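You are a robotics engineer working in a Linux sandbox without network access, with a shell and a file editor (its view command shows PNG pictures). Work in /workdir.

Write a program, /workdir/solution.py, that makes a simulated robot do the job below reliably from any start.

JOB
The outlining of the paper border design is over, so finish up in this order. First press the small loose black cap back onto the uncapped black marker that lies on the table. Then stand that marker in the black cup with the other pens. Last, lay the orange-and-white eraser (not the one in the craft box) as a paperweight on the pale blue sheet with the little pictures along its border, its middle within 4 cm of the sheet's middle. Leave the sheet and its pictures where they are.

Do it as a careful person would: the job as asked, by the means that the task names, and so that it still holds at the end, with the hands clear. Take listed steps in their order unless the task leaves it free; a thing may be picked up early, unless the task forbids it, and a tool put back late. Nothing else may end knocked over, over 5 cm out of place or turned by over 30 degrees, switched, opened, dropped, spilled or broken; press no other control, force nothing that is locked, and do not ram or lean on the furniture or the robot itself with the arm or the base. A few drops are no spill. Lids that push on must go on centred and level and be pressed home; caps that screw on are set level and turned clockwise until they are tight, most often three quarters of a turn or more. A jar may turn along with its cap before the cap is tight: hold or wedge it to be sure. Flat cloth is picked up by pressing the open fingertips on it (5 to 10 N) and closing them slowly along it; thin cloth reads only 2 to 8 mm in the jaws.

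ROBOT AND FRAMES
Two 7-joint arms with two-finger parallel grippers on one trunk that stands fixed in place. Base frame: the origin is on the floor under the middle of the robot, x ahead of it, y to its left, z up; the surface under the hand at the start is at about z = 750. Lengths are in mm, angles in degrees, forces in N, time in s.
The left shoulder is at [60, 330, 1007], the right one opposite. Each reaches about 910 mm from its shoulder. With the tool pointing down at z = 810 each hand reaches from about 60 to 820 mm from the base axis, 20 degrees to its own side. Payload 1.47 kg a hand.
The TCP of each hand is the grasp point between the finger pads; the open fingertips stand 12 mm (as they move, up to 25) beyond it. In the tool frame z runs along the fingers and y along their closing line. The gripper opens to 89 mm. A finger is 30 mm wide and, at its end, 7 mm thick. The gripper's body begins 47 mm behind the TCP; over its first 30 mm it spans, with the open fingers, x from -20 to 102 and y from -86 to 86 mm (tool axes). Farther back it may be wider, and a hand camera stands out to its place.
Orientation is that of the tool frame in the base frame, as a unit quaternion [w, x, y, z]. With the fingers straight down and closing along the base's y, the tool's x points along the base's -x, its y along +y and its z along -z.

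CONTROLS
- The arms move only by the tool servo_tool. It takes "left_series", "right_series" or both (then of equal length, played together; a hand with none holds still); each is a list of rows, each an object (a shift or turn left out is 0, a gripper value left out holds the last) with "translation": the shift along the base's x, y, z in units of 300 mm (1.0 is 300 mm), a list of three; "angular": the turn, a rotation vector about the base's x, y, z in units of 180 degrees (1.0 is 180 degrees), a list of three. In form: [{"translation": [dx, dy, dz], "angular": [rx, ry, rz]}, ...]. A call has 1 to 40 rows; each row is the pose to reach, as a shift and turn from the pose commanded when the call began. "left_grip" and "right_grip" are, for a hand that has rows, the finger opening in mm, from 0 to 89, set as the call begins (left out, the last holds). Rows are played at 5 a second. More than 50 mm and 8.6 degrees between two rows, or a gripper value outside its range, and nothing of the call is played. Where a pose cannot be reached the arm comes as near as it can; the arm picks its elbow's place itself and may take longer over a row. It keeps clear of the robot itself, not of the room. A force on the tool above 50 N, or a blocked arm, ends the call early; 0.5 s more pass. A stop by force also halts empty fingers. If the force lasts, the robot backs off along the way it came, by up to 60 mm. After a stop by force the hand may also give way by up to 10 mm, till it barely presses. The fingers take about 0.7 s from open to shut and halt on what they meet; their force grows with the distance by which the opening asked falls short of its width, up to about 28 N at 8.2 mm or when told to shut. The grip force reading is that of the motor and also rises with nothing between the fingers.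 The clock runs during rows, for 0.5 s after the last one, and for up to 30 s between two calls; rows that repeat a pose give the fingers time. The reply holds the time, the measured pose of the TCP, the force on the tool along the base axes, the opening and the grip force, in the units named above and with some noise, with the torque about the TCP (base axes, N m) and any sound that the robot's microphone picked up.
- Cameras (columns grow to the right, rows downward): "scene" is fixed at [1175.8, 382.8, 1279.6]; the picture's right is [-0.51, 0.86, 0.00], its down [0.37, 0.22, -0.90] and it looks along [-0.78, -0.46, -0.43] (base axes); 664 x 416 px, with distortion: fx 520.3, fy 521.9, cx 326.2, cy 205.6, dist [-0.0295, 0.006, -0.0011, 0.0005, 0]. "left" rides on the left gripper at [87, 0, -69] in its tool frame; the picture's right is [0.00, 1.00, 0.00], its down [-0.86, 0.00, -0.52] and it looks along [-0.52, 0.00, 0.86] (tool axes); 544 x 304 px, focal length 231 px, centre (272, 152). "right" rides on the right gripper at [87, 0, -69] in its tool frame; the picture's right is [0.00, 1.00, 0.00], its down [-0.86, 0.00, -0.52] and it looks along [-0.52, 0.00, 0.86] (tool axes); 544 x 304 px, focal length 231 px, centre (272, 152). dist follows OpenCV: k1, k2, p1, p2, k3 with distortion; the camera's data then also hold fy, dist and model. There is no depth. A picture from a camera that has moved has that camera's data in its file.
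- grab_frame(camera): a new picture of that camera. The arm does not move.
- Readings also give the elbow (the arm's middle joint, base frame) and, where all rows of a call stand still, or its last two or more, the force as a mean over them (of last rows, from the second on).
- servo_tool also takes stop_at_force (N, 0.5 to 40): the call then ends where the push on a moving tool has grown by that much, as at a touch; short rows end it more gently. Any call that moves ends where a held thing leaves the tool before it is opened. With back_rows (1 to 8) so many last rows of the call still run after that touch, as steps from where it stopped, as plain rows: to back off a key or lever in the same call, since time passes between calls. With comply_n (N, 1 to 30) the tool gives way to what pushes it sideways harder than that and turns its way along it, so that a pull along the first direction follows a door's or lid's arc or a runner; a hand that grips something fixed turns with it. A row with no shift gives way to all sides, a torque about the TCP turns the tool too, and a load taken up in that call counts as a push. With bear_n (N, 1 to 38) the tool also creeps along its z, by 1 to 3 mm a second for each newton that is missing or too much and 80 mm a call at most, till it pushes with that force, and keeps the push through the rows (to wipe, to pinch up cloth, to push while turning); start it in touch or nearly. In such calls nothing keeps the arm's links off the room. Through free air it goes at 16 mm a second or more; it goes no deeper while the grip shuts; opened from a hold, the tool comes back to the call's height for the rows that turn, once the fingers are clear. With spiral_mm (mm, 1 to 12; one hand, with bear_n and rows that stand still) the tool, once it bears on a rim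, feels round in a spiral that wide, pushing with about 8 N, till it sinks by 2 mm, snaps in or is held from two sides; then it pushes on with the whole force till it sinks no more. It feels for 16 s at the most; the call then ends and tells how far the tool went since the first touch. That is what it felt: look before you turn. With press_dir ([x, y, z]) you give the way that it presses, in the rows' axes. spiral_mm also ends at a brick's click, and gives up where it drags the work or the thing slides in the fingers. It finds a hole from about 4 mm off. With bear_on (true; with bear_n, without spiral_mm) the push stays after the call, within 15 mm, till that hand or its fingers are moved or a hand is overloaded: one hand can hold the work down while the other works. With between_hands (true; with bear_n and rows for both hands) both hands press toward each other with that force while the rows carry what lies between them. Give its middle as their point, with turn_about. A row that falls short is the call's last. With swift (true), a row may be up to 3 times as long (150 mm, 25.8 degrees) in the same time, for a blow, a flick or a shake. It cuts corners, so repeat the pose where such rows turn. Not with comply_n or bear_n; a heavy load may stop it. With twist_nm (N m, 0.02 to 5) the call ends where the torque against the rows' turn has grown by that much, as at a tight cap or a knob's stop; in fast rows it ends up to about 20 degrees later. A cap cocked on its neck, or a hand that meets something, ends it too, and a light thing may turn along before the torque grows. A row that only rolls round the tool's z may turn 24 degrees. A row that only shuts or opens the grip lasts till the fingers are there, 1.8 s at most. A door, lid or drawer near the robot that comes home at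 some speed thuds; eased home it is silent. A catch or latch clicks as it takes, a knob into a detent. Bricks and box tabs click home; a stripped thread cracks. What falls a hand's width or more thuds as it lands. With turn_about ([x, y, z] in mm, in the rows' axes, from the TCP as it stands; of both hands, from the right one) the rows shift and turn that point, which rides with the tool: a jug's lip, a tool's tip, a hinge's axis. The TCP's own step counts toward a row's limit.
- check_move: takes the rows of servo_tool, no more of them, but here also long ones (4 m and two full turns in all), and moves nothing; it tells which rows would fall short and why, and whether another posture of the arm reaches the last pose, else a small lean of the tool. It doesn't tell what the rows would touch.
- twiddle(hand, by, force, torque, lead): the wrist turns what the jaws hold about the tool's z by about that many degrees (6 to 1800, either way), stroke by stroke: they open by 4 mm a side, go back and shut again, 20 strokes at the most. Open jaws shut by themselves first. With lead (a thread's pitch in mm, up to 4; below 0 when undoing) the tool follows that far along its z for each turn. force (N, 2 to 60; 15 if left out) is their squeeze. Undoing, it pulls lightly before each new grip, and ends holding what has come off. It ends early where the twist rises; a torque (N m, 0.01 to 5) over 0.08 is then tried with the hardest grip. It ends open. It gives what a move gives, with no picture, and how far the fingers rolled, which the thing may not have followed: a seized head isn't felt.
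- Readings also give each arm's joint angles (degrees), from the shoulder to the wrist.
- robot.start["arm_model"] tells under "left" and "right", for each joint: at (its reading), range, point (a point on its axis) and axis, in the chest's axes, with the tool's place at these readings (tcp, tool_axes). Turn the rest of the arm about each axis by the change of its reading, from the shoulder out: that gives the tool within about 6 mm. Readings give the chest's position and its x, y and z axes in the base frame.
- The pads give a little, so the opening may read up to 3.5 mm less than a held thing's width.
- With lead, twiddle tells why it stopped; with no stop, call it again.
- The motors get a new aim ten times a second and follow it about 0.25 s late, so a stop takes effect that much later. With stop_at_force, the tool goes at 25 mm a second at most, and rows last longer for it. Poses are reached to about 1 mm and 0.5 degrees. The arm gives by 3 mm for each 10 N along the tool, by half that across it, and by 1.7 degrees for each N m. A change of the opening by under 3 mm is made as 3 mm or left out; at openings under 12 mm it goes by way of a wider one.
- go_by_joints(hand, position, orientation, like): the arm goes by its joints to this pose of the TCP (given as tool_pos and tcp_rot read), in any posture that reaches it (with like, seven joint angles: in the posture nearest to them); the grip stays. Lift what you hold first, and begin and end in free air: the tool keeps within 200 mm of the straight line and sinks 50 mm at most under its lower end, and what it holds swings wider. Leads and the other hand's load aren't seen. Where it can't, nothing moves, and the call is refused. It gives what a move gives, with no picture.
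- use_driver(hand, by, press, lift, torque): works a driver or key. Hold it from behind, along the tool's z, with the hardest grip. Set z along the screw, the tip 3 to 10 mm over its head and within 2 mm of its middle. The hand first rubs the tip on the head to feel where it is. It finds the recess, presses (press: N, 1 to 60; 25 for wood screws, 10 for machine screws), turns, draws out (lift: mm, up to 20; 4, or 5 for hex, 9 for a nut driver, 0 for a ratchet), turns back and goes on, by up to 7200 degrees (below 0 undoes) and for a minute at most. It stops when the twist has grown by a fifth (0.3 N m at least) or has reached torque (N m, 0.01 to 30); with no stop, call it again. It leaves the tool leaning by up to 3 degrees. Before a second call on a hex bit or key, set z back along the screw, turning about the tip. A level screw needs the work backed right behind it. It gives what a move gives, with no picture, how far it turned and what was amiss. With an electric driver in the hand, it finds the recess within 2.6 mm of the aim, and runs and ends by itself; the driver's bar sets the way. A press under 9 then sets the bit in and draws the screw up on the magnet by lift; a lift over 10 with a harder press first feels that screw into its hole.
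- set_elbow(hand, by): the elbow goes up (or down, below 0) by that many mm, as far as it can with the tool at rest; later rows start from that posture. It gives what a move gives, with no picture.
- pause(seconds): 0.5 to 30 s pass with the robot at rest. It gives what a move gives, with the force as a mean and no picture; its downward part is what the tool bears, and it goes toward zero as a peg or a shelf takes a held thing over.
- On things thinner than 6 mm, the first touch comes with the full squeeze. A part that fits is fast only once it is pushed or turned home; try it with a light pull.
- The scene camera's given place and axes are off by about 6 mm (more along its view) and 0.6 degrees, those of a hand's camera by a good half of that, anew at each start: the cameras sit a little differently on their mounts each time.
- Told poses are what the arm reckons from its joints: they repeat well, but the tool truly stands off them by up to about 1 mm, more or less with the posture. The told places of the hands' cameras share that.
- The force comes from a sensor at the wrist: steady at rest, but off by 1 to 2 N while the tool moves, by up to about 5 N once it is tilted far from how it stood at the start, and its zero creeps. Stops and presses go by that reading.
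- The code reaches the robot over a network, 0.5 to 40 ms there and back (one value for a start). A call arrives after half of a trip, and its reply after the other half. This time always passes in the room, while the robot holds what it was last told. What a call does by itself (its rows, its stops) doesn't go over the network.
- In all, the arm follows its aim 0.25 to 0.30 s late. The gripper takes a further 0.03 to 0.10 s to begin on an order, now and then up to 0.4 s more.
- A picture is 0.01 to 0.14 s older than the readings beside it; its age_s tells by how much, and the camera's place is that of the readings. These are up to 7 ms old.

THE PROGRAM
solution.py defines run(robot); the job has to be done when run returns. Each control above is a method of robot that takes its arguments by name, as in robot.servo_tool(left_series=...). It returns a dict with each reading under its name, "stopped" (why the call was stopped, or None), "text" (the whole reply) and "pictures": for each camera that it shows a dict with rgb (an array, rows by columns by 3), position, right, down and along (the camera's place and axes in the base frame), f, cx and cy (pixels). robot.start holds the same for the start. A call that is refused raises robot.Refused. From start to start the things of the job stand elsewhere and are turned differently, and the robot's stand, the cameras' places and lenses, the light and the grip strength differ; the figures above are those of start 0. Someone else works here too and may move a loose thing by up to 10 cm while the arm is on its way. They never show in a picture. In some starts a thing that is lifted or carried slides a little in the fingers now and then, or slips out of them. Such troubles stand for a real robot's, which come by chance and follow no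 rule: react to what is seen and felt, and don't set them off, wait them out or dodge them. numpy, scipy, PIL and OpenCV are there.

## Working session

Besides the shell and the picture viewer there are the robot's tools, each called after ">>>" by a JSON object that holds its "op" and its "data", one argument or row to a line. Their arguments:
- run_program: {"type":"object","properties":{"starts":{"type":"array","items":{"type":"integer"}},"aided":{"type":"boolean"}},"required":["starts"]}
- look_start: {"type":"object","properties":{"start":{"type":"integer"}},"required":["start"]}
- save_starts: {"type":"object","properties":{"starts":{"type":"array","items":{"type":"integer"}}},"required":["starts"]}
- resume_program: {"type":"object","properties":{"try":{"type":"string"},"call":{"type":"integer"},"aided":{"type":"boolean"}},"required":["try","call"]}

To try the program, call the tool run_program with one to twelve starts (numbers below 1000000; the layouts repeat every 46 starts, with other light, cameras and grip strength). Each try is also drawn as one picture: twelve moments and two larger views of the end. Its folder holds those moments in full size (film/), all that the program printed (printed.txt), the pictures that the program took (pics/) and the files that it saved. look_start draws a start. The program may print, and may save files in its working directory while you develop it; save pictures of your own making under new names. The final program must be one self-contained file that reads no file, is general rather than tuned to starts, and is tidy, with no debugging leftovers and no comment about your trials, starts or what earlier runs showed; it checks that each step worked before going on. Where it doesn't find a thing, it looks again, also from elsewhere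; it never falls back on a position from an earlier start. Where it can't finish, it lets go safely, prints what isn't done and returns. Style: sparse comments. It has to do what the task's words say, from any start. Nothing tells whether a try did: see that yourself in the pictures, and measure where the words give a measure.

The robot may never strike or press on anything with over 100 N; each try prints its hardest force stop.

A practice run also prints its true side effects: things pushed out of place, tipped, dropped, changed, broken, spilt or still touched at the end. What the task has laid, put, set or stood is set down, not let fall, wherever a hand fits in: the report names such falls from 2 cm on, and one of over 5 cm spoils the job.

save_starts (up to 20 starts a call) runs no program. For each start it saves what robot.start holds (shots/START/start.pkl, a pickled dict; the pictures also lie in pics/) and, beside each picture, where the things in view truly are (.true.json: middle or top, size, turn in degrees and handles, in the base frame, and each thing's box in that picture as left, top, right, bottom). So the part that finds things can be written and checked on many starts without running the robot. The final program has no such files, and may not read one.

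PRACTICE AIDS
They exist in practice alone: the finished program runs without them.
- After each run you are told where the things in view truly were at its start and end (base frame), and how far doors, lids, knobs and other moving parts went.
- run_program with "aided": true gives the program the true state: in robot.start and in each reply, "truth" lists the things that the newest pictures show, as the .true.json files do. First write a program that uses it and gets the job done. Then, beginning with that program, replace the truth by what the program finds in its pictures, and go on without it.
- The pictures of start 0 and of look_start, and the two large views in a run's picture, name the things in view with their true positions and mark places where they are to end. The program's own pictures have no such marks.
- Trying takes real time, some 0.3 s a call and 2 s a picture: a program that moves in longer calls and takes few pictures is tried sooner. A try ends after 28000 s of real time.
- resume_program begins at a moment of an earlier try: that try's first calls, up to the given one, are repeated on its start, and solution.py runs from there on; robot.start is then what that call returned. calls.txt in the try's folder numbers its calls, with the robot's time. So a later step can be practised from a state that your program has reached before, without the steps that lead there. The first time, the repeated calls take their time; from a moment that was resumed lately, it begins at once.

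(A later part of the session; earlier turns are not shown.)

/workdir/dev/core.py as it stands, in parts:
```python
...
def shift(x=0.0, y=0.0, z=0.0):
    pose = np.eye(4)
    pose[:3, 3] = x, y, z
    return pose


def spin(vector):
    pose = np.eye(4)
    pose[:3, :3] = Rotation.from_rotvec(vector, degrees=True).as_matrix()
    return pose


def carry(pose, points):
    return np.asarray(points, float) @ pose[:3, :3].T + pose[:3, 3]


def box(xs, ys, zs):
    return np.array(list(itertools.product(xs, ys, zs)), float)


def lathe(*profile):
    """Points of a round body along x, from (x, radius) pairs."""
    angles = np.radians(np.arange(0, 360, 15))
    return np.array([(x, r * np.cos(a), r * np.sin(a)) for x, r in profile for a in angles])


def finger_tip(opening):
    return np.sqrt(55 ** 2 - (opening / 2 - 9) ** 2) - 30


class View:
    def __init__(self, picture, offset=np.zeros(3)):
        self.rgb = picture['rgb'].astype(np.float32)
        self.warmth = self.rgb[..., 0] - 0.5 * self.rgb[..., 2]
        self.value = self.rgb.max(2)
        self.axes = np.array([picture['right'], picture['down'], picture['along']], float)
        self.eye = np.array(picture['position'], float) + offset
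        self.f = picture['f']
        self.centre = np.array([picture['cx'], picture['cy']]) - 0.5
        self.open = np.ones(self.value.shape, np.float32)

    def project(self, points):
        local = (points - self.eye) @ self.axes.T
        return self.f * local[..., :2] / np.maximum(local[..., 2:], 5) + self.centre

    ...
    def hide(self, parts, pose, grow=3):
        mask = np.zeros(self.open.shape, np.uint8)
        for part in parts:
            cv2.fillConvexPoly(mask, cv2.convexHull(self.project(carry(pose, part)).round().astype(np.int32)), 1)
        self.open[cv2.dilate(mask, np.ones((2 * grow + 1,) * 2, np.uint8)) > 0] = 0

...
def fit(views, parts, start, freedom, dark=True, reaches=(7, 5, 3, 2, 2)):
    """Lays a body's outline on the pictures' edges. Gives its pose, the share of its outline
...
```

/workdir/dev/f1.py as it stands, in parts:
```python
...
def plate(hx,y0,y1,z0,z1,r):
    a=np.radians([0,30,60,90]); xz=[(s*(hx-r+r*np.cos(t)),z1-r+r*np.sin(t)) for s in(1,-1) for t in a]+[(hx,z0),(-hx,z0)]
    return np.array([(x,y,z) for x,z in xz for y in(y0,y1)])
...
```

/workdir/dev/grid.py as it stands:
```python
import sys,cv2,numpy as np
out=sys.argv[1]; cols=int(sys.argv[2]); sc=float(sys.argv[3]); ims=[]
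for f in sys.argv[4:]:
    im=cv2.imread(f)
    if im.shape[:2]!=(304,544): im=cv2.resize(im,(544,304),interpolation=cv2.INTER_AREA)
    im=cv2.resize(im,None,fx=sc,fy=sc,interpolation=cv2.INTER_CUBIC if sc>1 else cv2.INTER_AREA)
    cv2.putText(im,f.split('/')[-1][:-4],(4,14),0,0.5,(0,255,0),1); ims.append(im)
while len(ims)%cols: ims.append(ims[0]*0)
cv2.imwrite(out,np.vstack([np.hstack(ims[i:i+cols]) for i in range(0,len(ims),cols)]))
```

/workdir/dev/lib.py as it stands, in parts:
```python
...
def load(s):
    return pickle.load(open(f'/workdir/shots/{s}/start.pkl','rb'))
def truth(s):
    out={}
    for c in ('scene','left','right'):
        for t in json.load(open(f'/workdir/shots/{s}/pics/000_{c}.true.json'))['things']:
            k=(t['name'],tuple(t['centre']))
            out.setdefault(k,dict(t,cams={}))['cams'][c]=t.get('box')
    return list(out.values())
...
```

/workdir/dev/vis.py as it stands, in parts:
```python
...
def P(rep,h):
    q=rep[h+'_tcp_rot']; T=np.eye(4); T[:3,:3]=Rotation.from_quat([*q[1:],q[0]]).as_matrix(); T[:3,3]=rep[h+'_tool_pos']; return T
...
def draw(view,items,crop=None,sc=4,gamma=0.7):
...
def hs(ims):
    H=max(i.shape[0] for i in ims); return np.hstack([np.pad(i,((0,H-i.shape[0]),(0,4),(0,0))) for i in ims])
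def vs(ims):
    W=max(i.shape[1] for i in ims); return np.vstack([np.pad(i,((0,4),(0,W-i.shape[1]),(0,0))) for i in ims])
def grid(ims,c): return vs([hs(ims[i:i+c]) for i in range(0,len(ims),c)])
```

View /workdir/pics/g.png

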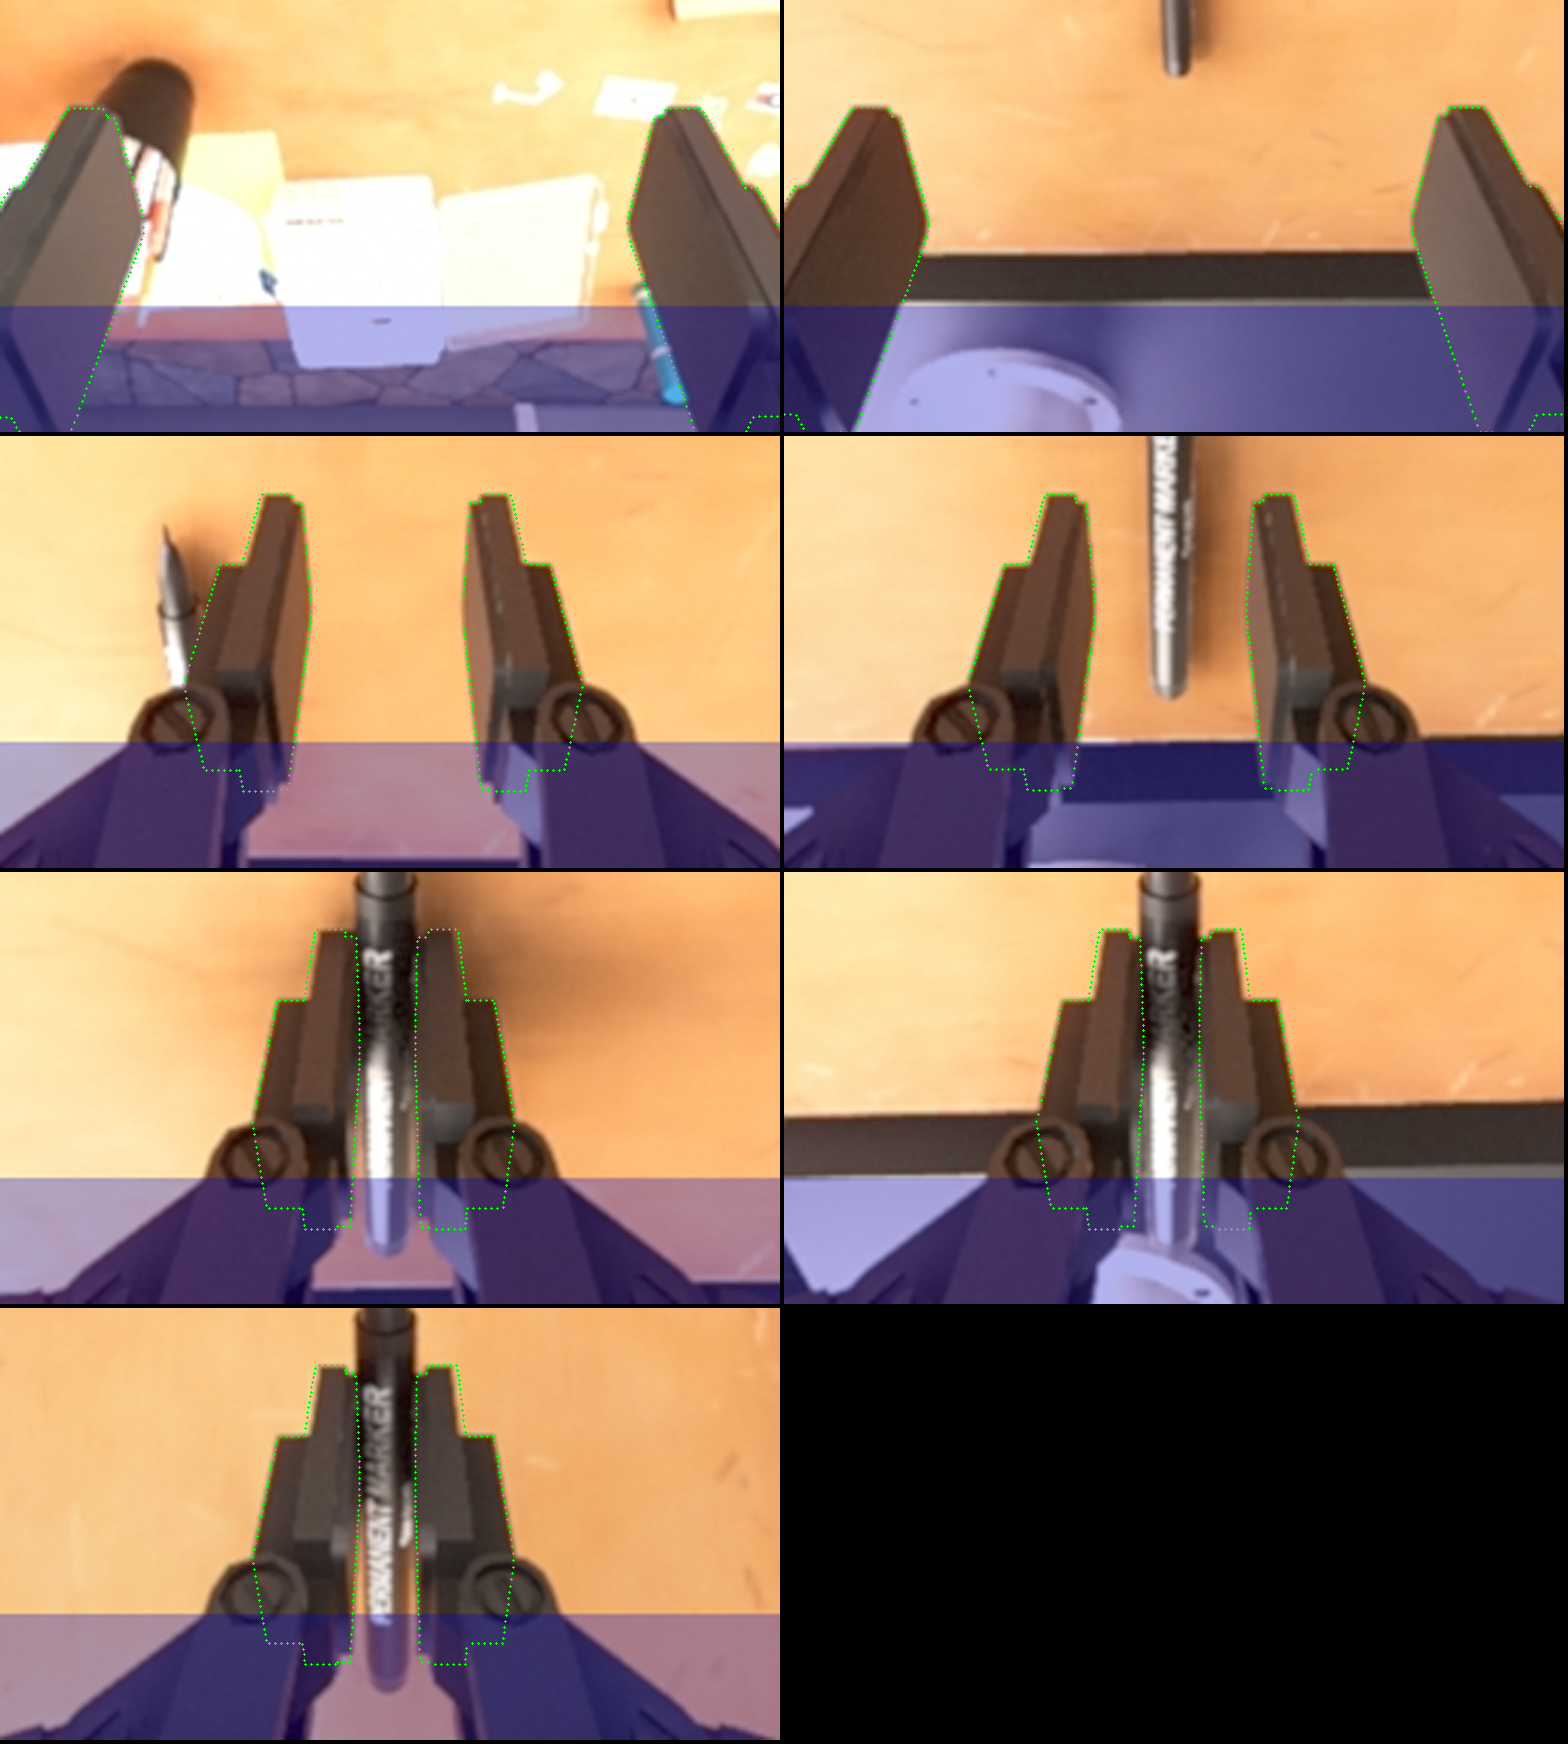

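```bash
cd /workdir/dev && python - <<'E'
s=open('core.py').read()
s=s.replace('''class View:
    def __init__(self, picture, offset=np.zeros(3)):''','''def plate(half, ys, end, radius=3.3):
    corner = [(half - radius + radius * np.cos(a), end - radius + radius * np.sin(a))
              for a in np.radians([0, 30, 60, 90])]
    return np.array([(side * x, y, z) for x, z in corner + [(half, end - 37)] for side in (1, -1) for y in ys])


def fingers(opening):
    end, parts = finger_tip(opening), []
    for side in (1, -1):
        y = side * (opening / 2 + np.array([0.4, 2.4, 7.3, 12.5]))
        parts += [plate(14.7, y[:2], end - 0.7), plate(15.4, y[1:3], end + 0.6),
                  box((-10, 10), y[2:], (end - 36, end - 13))]
    return parts


def linkage(opening):
    end, half = finger_tip(opening), opening / 2
    return [np.vstack([box((-15, 15), (side * (half + 2), side * (half + 20)), [end - 33]),
                       box((-18, 18), (side * 8, side * 53), [-50])]) for side in (1, -1)]


def camera_pose(picture):
    pose = shift(*picture['position'])
    pose[:3, :3] = np.column_stack([picture['right'], picture['down'], picture['along']])
    return pose


class View:
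    def __init__(self, picture, camera):''')
s=s.replace('''        self.axes = np.array([picture['right'], picture['down'], picture['along']], float)
        self.eye = np.array(picture['position'], float) + offset
''','''        self.axes, self.eye = camera[:3, :3].T, camera[:3, 3]
''')
open('core.py','w').write(s)
E
cat > f4.py <<'E'
from vis import *; from core import *; from lib import *
np.set_printoptions(suppress=True,precision=2,linewidth=200)
inv=np.linalg.inv
def calib(p,rep,h):
    T=P(rep,h); m=inv(T)@camera_pose(p); v=View(p,m); w=rep[h+'_gripper_width']; v.hide(linkage(w),np.eye(4)); 
    r=fit([v],fingers(w),np.eye(4),np.array([5,5,5,0,0,0]),reaches=(12,8,5,3,2,2))
    return inv(r[0])@m, r
def views(s,run='007'):
    l=pickle.load(open(f'/workdir/runs/{run}_start{s}/log.pkl','rb')); st=load(s); M={h:calib(st['pictures'][h],st,h)[0] for h in('left','right')}
    out=[]
    for n,c,r,ps,last in l:
        if c=='scene': continue
        v=View(r['pictures'][c],P(last,c)@M[c]); v.c=c; v.last=last; v.truth={t['name']:t for t in r.get('truth',[])}
        for h in('left','right'):
            w=last[h+'_gripper_width']; v.hide(fingers(w)+linkage(w),P(last,h),2) if h==c or np.linalg.norm(P(last,'left')[:3,3]-P(last,'right')[:3,3])<150 else 0
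        out.append(v)
    return out
def marker(q):
    return [lathe((-q[0],q[1]),(-q[0]+2,q[2]),(-20,q[3]),(q[4],q[5])),lathe((q[4],q[6]),(q[7],q[6]),(58,q[8]),(q[9],q[10])),lathe((q[9],q[11]),(67,0.3))]
def cap(q):
    return [lathe((-17,q[0]),(0,q[1]),(q[2],q[3]),(17,q[4]))]
qm=np.array([67,4,5,5.5,40,5.5,4,50,2.8,62.5,1.2,0.7]); qc=np.array([6.2,6.2,14,5.3,3.5])
if __name__=='__main__':
    R=[calib(load(s)['pictures'][h],load(s),h)[1] for s in range(60) for h in('left','right')]
    S=np.array([r[0][:3,3] for r in R]); print(S.mean(0),S.std(0),np.sort([r[2] for r in R])[:12])
    MK=[];CP=[]
    for s in(0,10,18):
        for v in views(s)[:12]:
            t=v.truth.get('permanent marker')
            if t and v.c=='left' and t['centre'][2]<758:
                rs=[fit([v],marker(qm),shift(*t['centre'][:2],755.5)@spin(Z*(t['yaw']+a)),np.array([5,5,0,0,0,5])) for a in(90,-90)]
                r=max(rs,key=lambda r:r[2]); print(s,'marker',r[0][:2,3]-t['centre'][:2],[round(x[2],2) for x in rs],round(r[1],2))
                if r[1]>0.6 and r[2]>0.4: MK.append([v,r[0]])
            t=v.truth.get('permanent marker cap')
            if t and t['centre'][2]<768 and t['tilt']<5:
                r=fit([v],cap(qc),shift(*t['centre'][:2],767)@spin(-90*Y),np.array([0,5,5,0,0,0])); print(s,v.c,'cap',r[0][:2,3]-t['centre'][:2],round(r[2],2),round(r[1],2))
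                if r[1]>0.9 and r[2]>0.4: CP.append([v,r[0]])
    def opt(D,shape,q,fr):
        def cost(q):
            tot=n=0
            for v,T in D:
                m,s=fit([v],shape(q),T,fr,reaches=(2,2))[3]; tot+=(s*np.minimum(m**2,1.5)).sum(); n+=s.sum()
            return tot/n
        c=cost(q); print(c)
        for st in(0.8,0.4,0.2,0.2,0.1):
            for i in range(len(q)):
                for sg in(1,-1):
                    while True:
                        p=q.copy(); p[i]+=sg*st; d=cost(p)
                        if d<c-2e-4: q,c=p,d
                        else: break
        print(c,q); return q
    qm=opt(MK,marker,qm,np.array([5,5,0,0,0,5])); qc=opt(CP,cap,qc,np.array([0,5,5,0,0,0]))
    def cr(v,parts,T):
        px=v.project(carry(T,np.vstack(parts))); a=np.maximum(px.min(0)-8,0).astype(int); b=(px.max(0)+8).astype(int); return draw(v,[(parts,T)],(*a,*b),4)
    cv2.imwrite('/workdir/pics/g.png',vs([hs([cr(v,marker(qm),fit([v],marker(qm),T,np.array([5,5,0,0,0,5]))[0]) for v,T in MK]),hs([cr(v,cap(qc),fit([v],cap(qc),T,np.array([0,5,5,0,0,0]))[0]) for v,T in CP[:12]])]))
E
python f4.py
```

```text
[-0.07  0.24 -0.42] [2.62 2.38 3.84] [0.39 0.43 0.51 0.53 0.54 0.55 0.55 0.57 0.6  0.6  0.62 0.62]
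0 marker [-1.3   0.28] [0.72, 0.94] 1.0
0 left cap [-0.4   1.36] 0.6 1.0
0 marker [-1.03  0.27] [0.66, 0.87] 1.0
0 left cap [ 0.24 -0.07] 0.98 0.08
0 marker [-1.2   0.22] [0.64, 0.86] 1.0
0 left cap [-0.31 -0.59] 0.97 0.09
0 marker [-1.39 -0.03] [0.22, 0.86] 0.53
0 left cap [0. 0.] 0.0 0.0
0 left cap [-0.1  -0.42] 0.77 0.58
0 right cap [ 1.14 -0.39] 0.72 1.0
0 right cap [ 0.99 -0.2 ] 0.65 1.0
0 right cap [ 0.29 -0.18] 0.57 1.0
0 right cap [0.97 0.35] 0.44 0.32
10 marker [-1.04  1.03] [0.69, 0.87] 1.0
10 left cap [0.47 3.28] 0.53 1.0
10 marker [-2.02  0.48] [0.65, 0.49] 0.29
10 left cap [0.78 0.76] 0.74 0.42
10 marker [-1.15  0.26] [0.74, 0.54] 1.0
10 left cap [0. 0.] 0.0 0.0
10 marker [-1.33 -0.09] [0.82, 0.41] 0.53
10 left cap [0. 0.] 0.0 0.0
10 left cap [0. 0.] 0.0 0.0
10 right cap [-0.24  0.97] 0.76 1.0
10 right cap [-0.11  0.46] 0.69 1.0
10 right cap [0.22 0.57] 0.58 1.0
10 right cap [ 0.99 -0.76] 0.42 0.3
18 marker [-1.04  0.47] [0.7, 0.92] 1.0
18 left cap [0.94 2.28] 0.59 1.0
18 marker [-0.44  0.24] [0.74, 0.79] 0.61
18 left cap [0. 0.] 0.0 0.0
18 marker [-0.88  0.06] [0.65, 0.88] 1.0
18 left cap [0.58 0.58] 0.55 1.0
18 marker [-1.06  0.64] [0.38, 0.82] 0.59
18 left cap [ 1.18 -0.06] 0.83 0.32
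18 left cap [0.57 0.67] 0.6 1.0
18 right cap [ 0.47 -1.2 ] 0.77 1.0
18 right cap [ 0.56 -0.91] 0.63 1.0
18 right cap [ 0.64 -0.7 ] 0.53 1.0
18 right cap [1.49 0.  ] 0.37 0.31
0.19535225863302935
0.10734873318351976 [65.9  4.   5.2  4.7 41.   5.3  4.  49.   2.8 63.1  0.9  1.1]
0.6897585060412016
0.06073813949952851 [ 5.6  5.6 13.4  5.1  1.8]
```

View /workdir/pics/g.png

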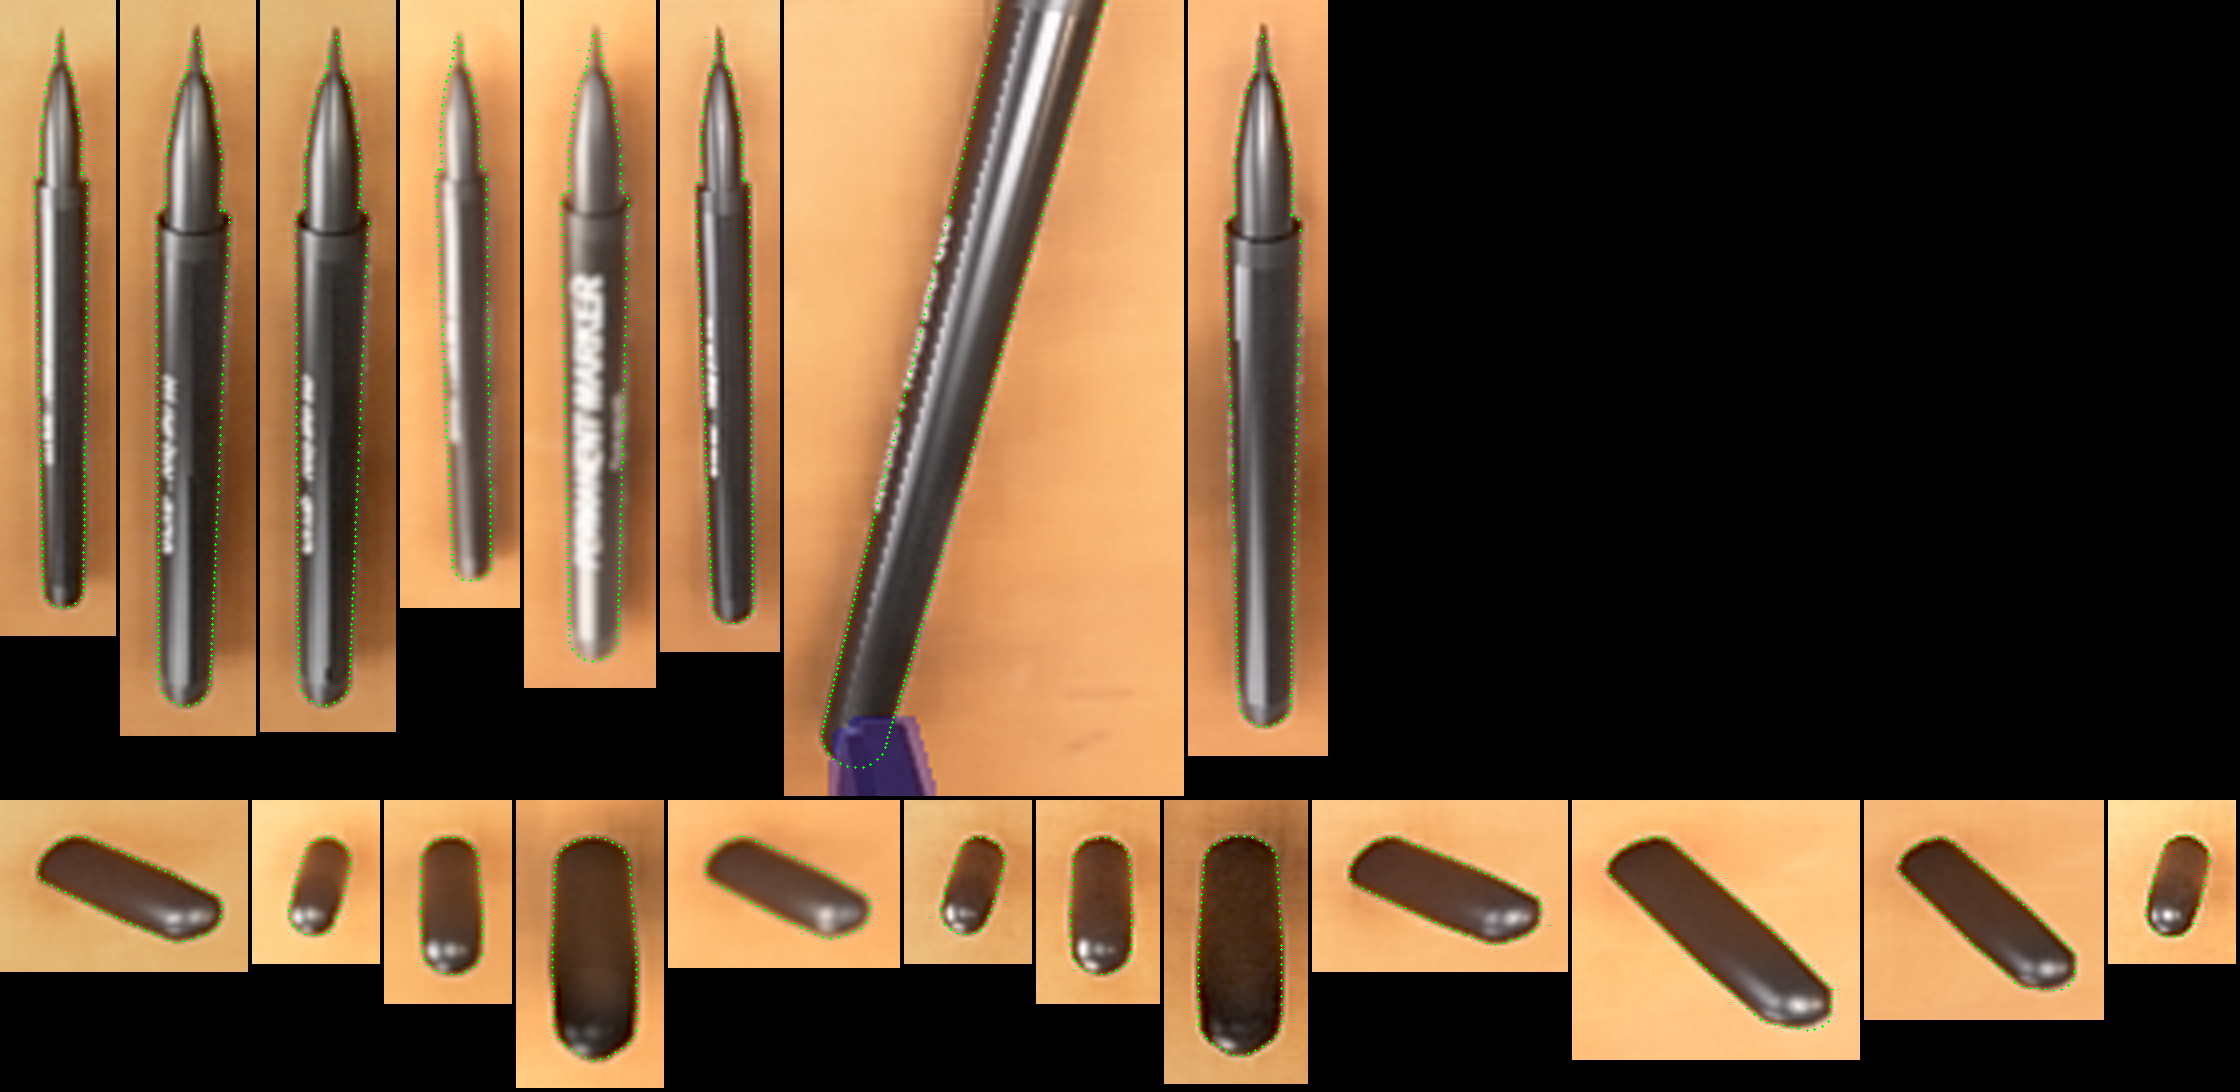

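```bash
cd /workdir/dev && cat > f5.py <<'E'
from f4 import *
ims=[]
for s in range(46):
    st=load(s); t=one(truth(s),'eraser')
    if t is None: print(s,'none'); continue
    for h in('left','right'):
        p=st['pictures'][h]; v=View(p,camera_pose(p)); u,w=v.project(np.array(t['centre'])).astype(int)
        if 25<u<519 and 20<w<284:
            im=np.pad(p['rgb'],((40,40),(40,40),(0,0)))[w+8:w+72,u:u+80,::-1]
            im=cv2.resize(im,None,fx=2,fy=2,interpolation=cv2.INTER_CUBIC); cv2.putText(im,f'{s}{h[0]}',(2,12),0,0.45,(255,0,0)); ims.append(im)
cv2.imwrite('/workdir/pics/g.png',grid(ims,10))
E
python f5.py
```

```text
(no output)
```

View /workdir/pics/g.png

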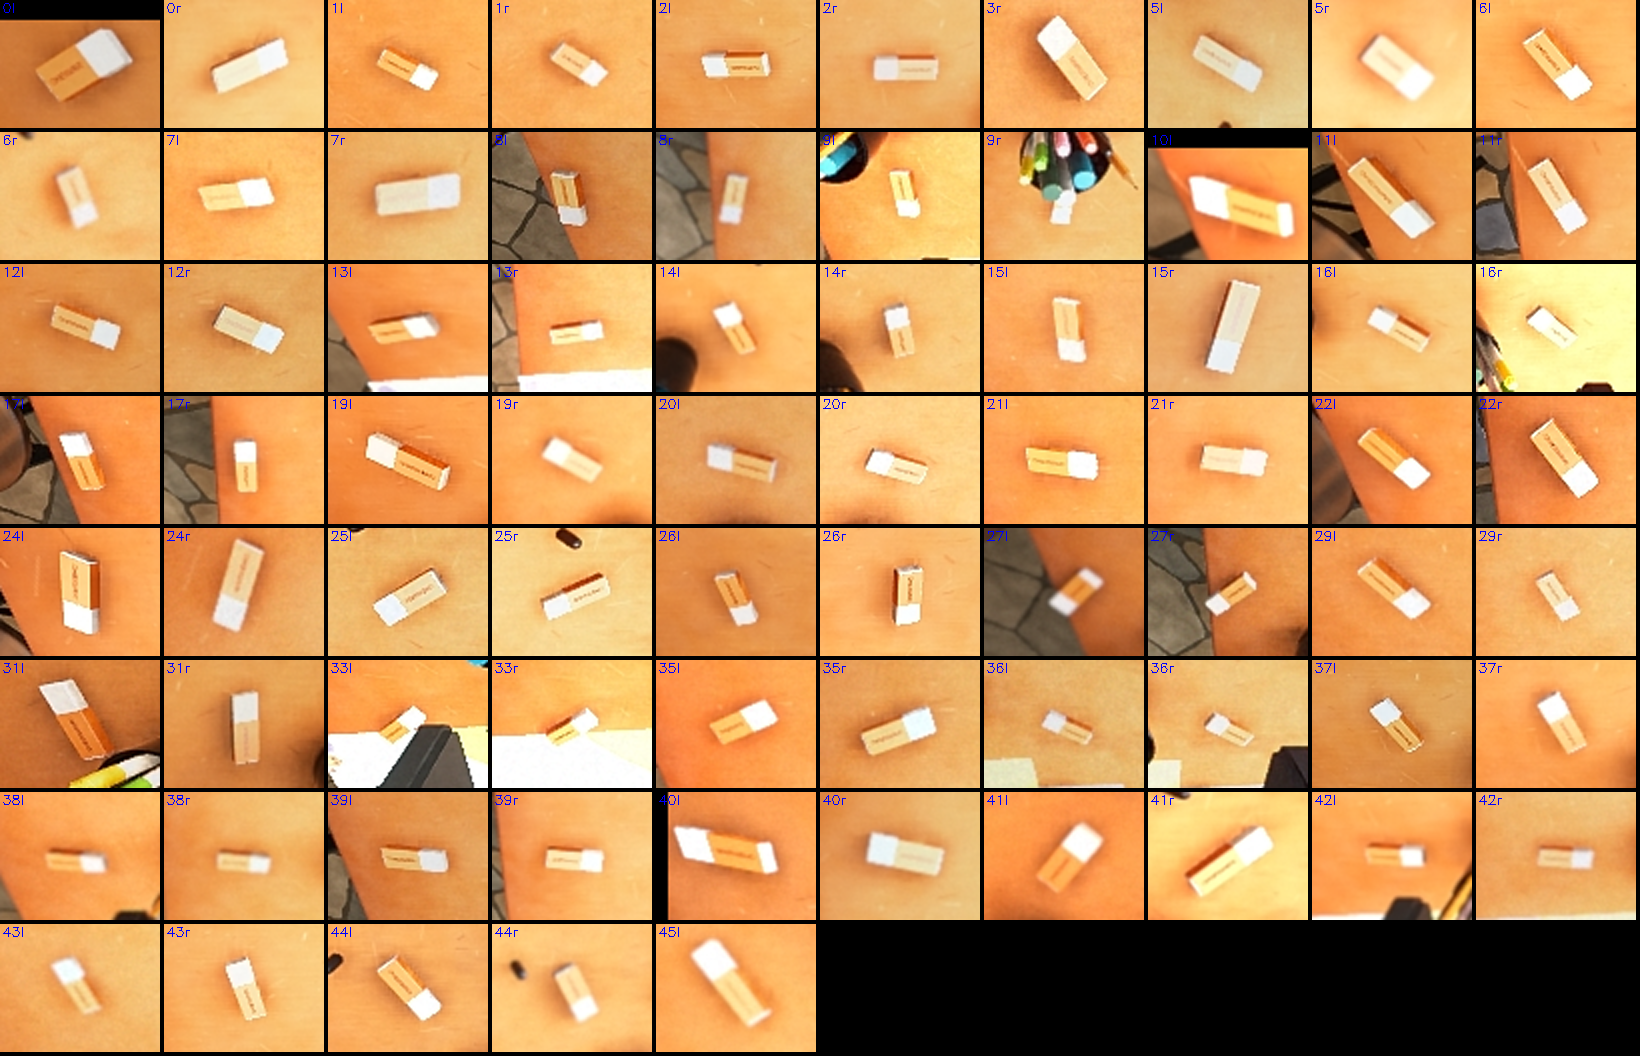

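```bash
cd /workdir && R=runs/004_start0/pics && python dev/grid.py pics/g.png 2 1.5 $R/019_right.png $R/021_right.png $R/023_right.png $R/025_right.png $R/028_right.png $R/015_left.png; for i in 019 021 023 025 028; do cat $R/${i}_right.json; echo; done
```

```text
{"position": [503.0, -92.0, 1065.3], "right": [-0.0011, 1.0, -0.001], "down": [0.8562, 0.0014, 0.5167], "along": [0.5167, -0.0003, -0.8562], "f": 231.3, "cx": 272.0, "cy": 152.0, "age_s": 0.03}
{"position": [583.0, -91.8, 1064.6], "right": [-0.0007, 1.0, -0.0011], "down": [0.857, 0.0012, 0.5154], "along": [0.5154, -0.0005, -0.857], "f": 231.3, "cx": 272.0, "cy": 152.0, "age_s": 0.039}
{"position": [581.9, -92.3, 1068.0], "right": [-0.0048, 1.0, -0.0027], "down": [0.9302, 0.0055, 0.3669], "along": [0.3669, -0.0007, -0.9303], "f": 231.3, "cx": 272.0, "cy": 152.0, "age_s": 0.041}
{"position": [580.5, -93.1, 1073.0], "right": [-0.0001, 1.0, -0.0022], "down": [0.9299, 0.0009, 0.3678], "along": [0.3678, -0.0019, -0.9299], "f": 231.3, "cx": 272.0, "cy": 152.0, "age_s": 0.046}
{"position": [669.4, -102.1, 977.5], "right": [-0.0011, 1.0, -0.0005], "down": [0.608, 0.001, 0.794], "along": [0.794, 0.0005, -0.608], "f": 231.3, "cx": 272.0, "cy": 152.0, "age_s": 0.043}
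```

View /workdir/pics/g.png

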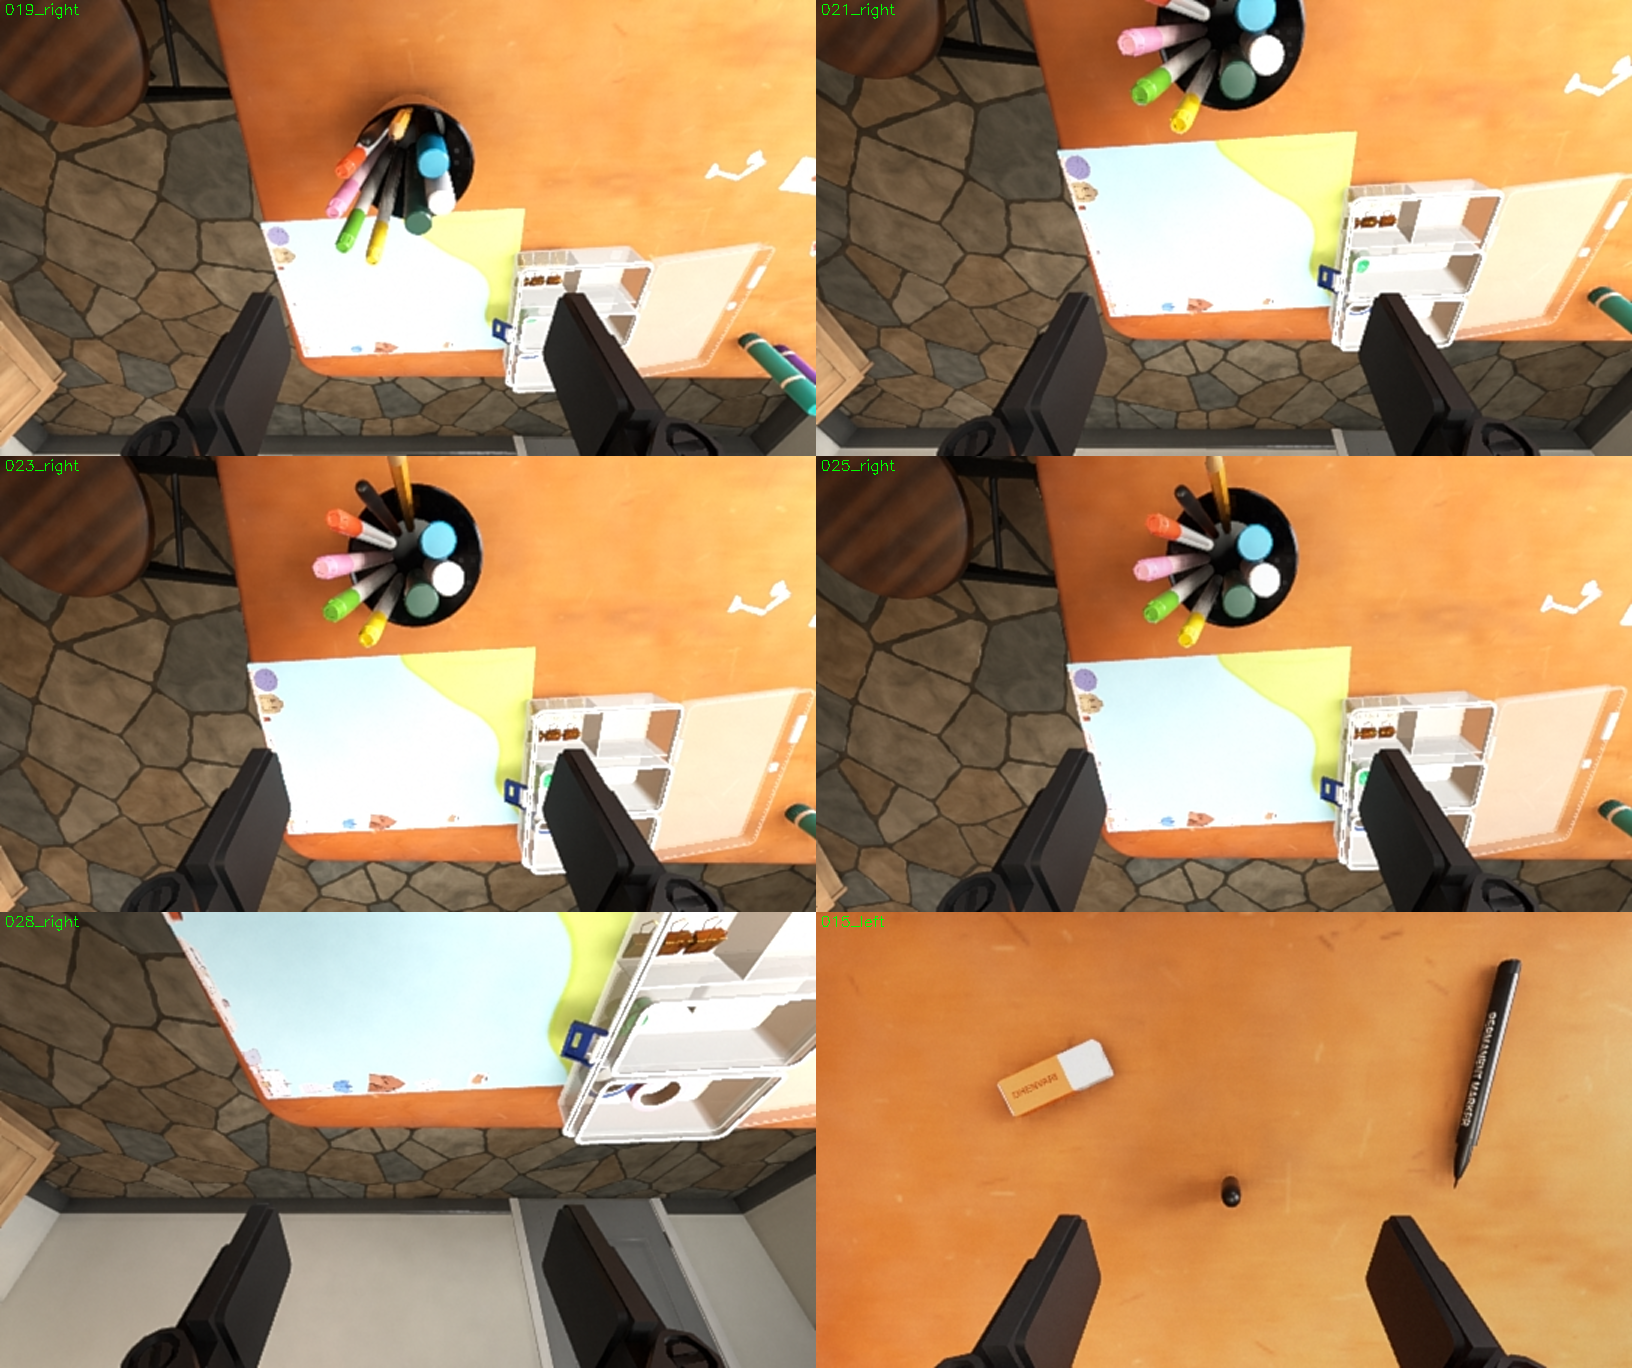

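```bash
cd /workdir/dev && cat > f6.py <<'E'
from f4 import *
def sviews(s):
    st=load(s); out=[]
    for h in('left','right'):
        m,_=calib(st['pictures'][h],st,h); v=View(st['pictures'][h],P(st,h)@m); w=st[h+'_gripper_width']; v.hide(fingers(w)+linkage(w),P(st,h)); v.c=h; out.append(v)
    return out
if __name__=='__main__':
    D=[];ER=[]
    for s in range(46):
        T=truth(s); t=one(T,'pen cup'); e=one(T,'eraser')
        for v in sviews(s):
            if t: D.append((v,shift(*t['centre'][:2],750)@spin(-90*Y)))
            if e: ER.append((v,shift(*e['centre'][:2],756)@spin(e['yaw']*Z)))
    def opt(D,shape,q,fr,dark=True,steps=(2,1,.5,.25)):
        def cost(q): return -np.mean([(lambda r:r[1]*r[2])(fit([v],shape(q),T,fr,dark,reaches=(4,2,2))) for v,T in D[::2]])
        c=cost(q); print(c)
        for st in steps:
            for i in range(len(q)):
                for sg in(1,-1):
                    while True:
                        p=q.copy(); p[i]+=sg*st; d=cost(p)
                        if d<c-5e-4: q,c=p,d
                        else: break
        print(c,q); return q
    cup=lambda q:[lathe((0,q[0]),(q[2],q[1]))]
    fr=np.array([0,5,5,0,0,0]); q=opt(D,cup,np.array([33,41,92.]),fr)
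    R=[fit([v],cup(q),T,fr) for v,T in D]; e=np.array([r[0][:2,3]-T[:2,3] for r,(v,T) in zip(R,D) if r[1]>.6]); print(e.mean(0),e.std(0),np.abs(e).max(0),np.percentile([r[2] for r in R if r[1]>.6],[0,10,50,90]))
    er=lambda q:[box((-q[0],q[0]),(-q[1],q[1]),(-6,q[2]))]
    fr=np.array([5,5,0,0,0,5]); q2=opt(ER,er,np.array([31,11,6.]),fr,False,(1,.5,.25))
    R2=[fit([v],er(q2),T,fr,False,reaches=(4,3,2,2)) for v,T in ER]; e=np.array([r[0][:2,3]-T[:2,3] for r,(v,T) in zip(R2,ER) if r[1]>.6]); print(e.mean(0),e.std(0),np.abs(e).max(0),np.percentile([r[2] for r in R2 if r[1]>.6],[0,10,50,90]))
    def cr(v,parts,T,sc):
        c=v.project(carry(T,np.vstack(parts))).mean(0).astype(int); k=80//sc*1+20; a=np.clip(c-k,0,[544-2*k,304-2*k]); return draw(v,[(parts,T)],(*a,*(a+2*k)),sc)
    cv2.imwrite('/workdir/pics/g.png',vs([grid([cr(v,cup(q),r[0],2) for r,(v,T) in list(zip(R,D))[:21]],7),grid([cr(v,er(q2),r[0],4) for r,(v,T) in list(zip(R2,ER))[:10]],5)]))
E
time python f6.py
```

```text
-0.5049766313668506
-0.6555080815813369 [29.5 42.  89.5]
[ 1.85 -0.21] [1.85 2.23] [7.28 5.98] [0.5  0.66 0.74 0.82]
-0.6585594382062938
-0.7106533042360732 [30.5  10.    5.75]
[0.85 0.17] [1.85 2.15] [5.33 5.05] [0.59 0.67 0.8  0.93]
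real	0m12.453s
user	0m12.015s
sys	0m0.628s
```

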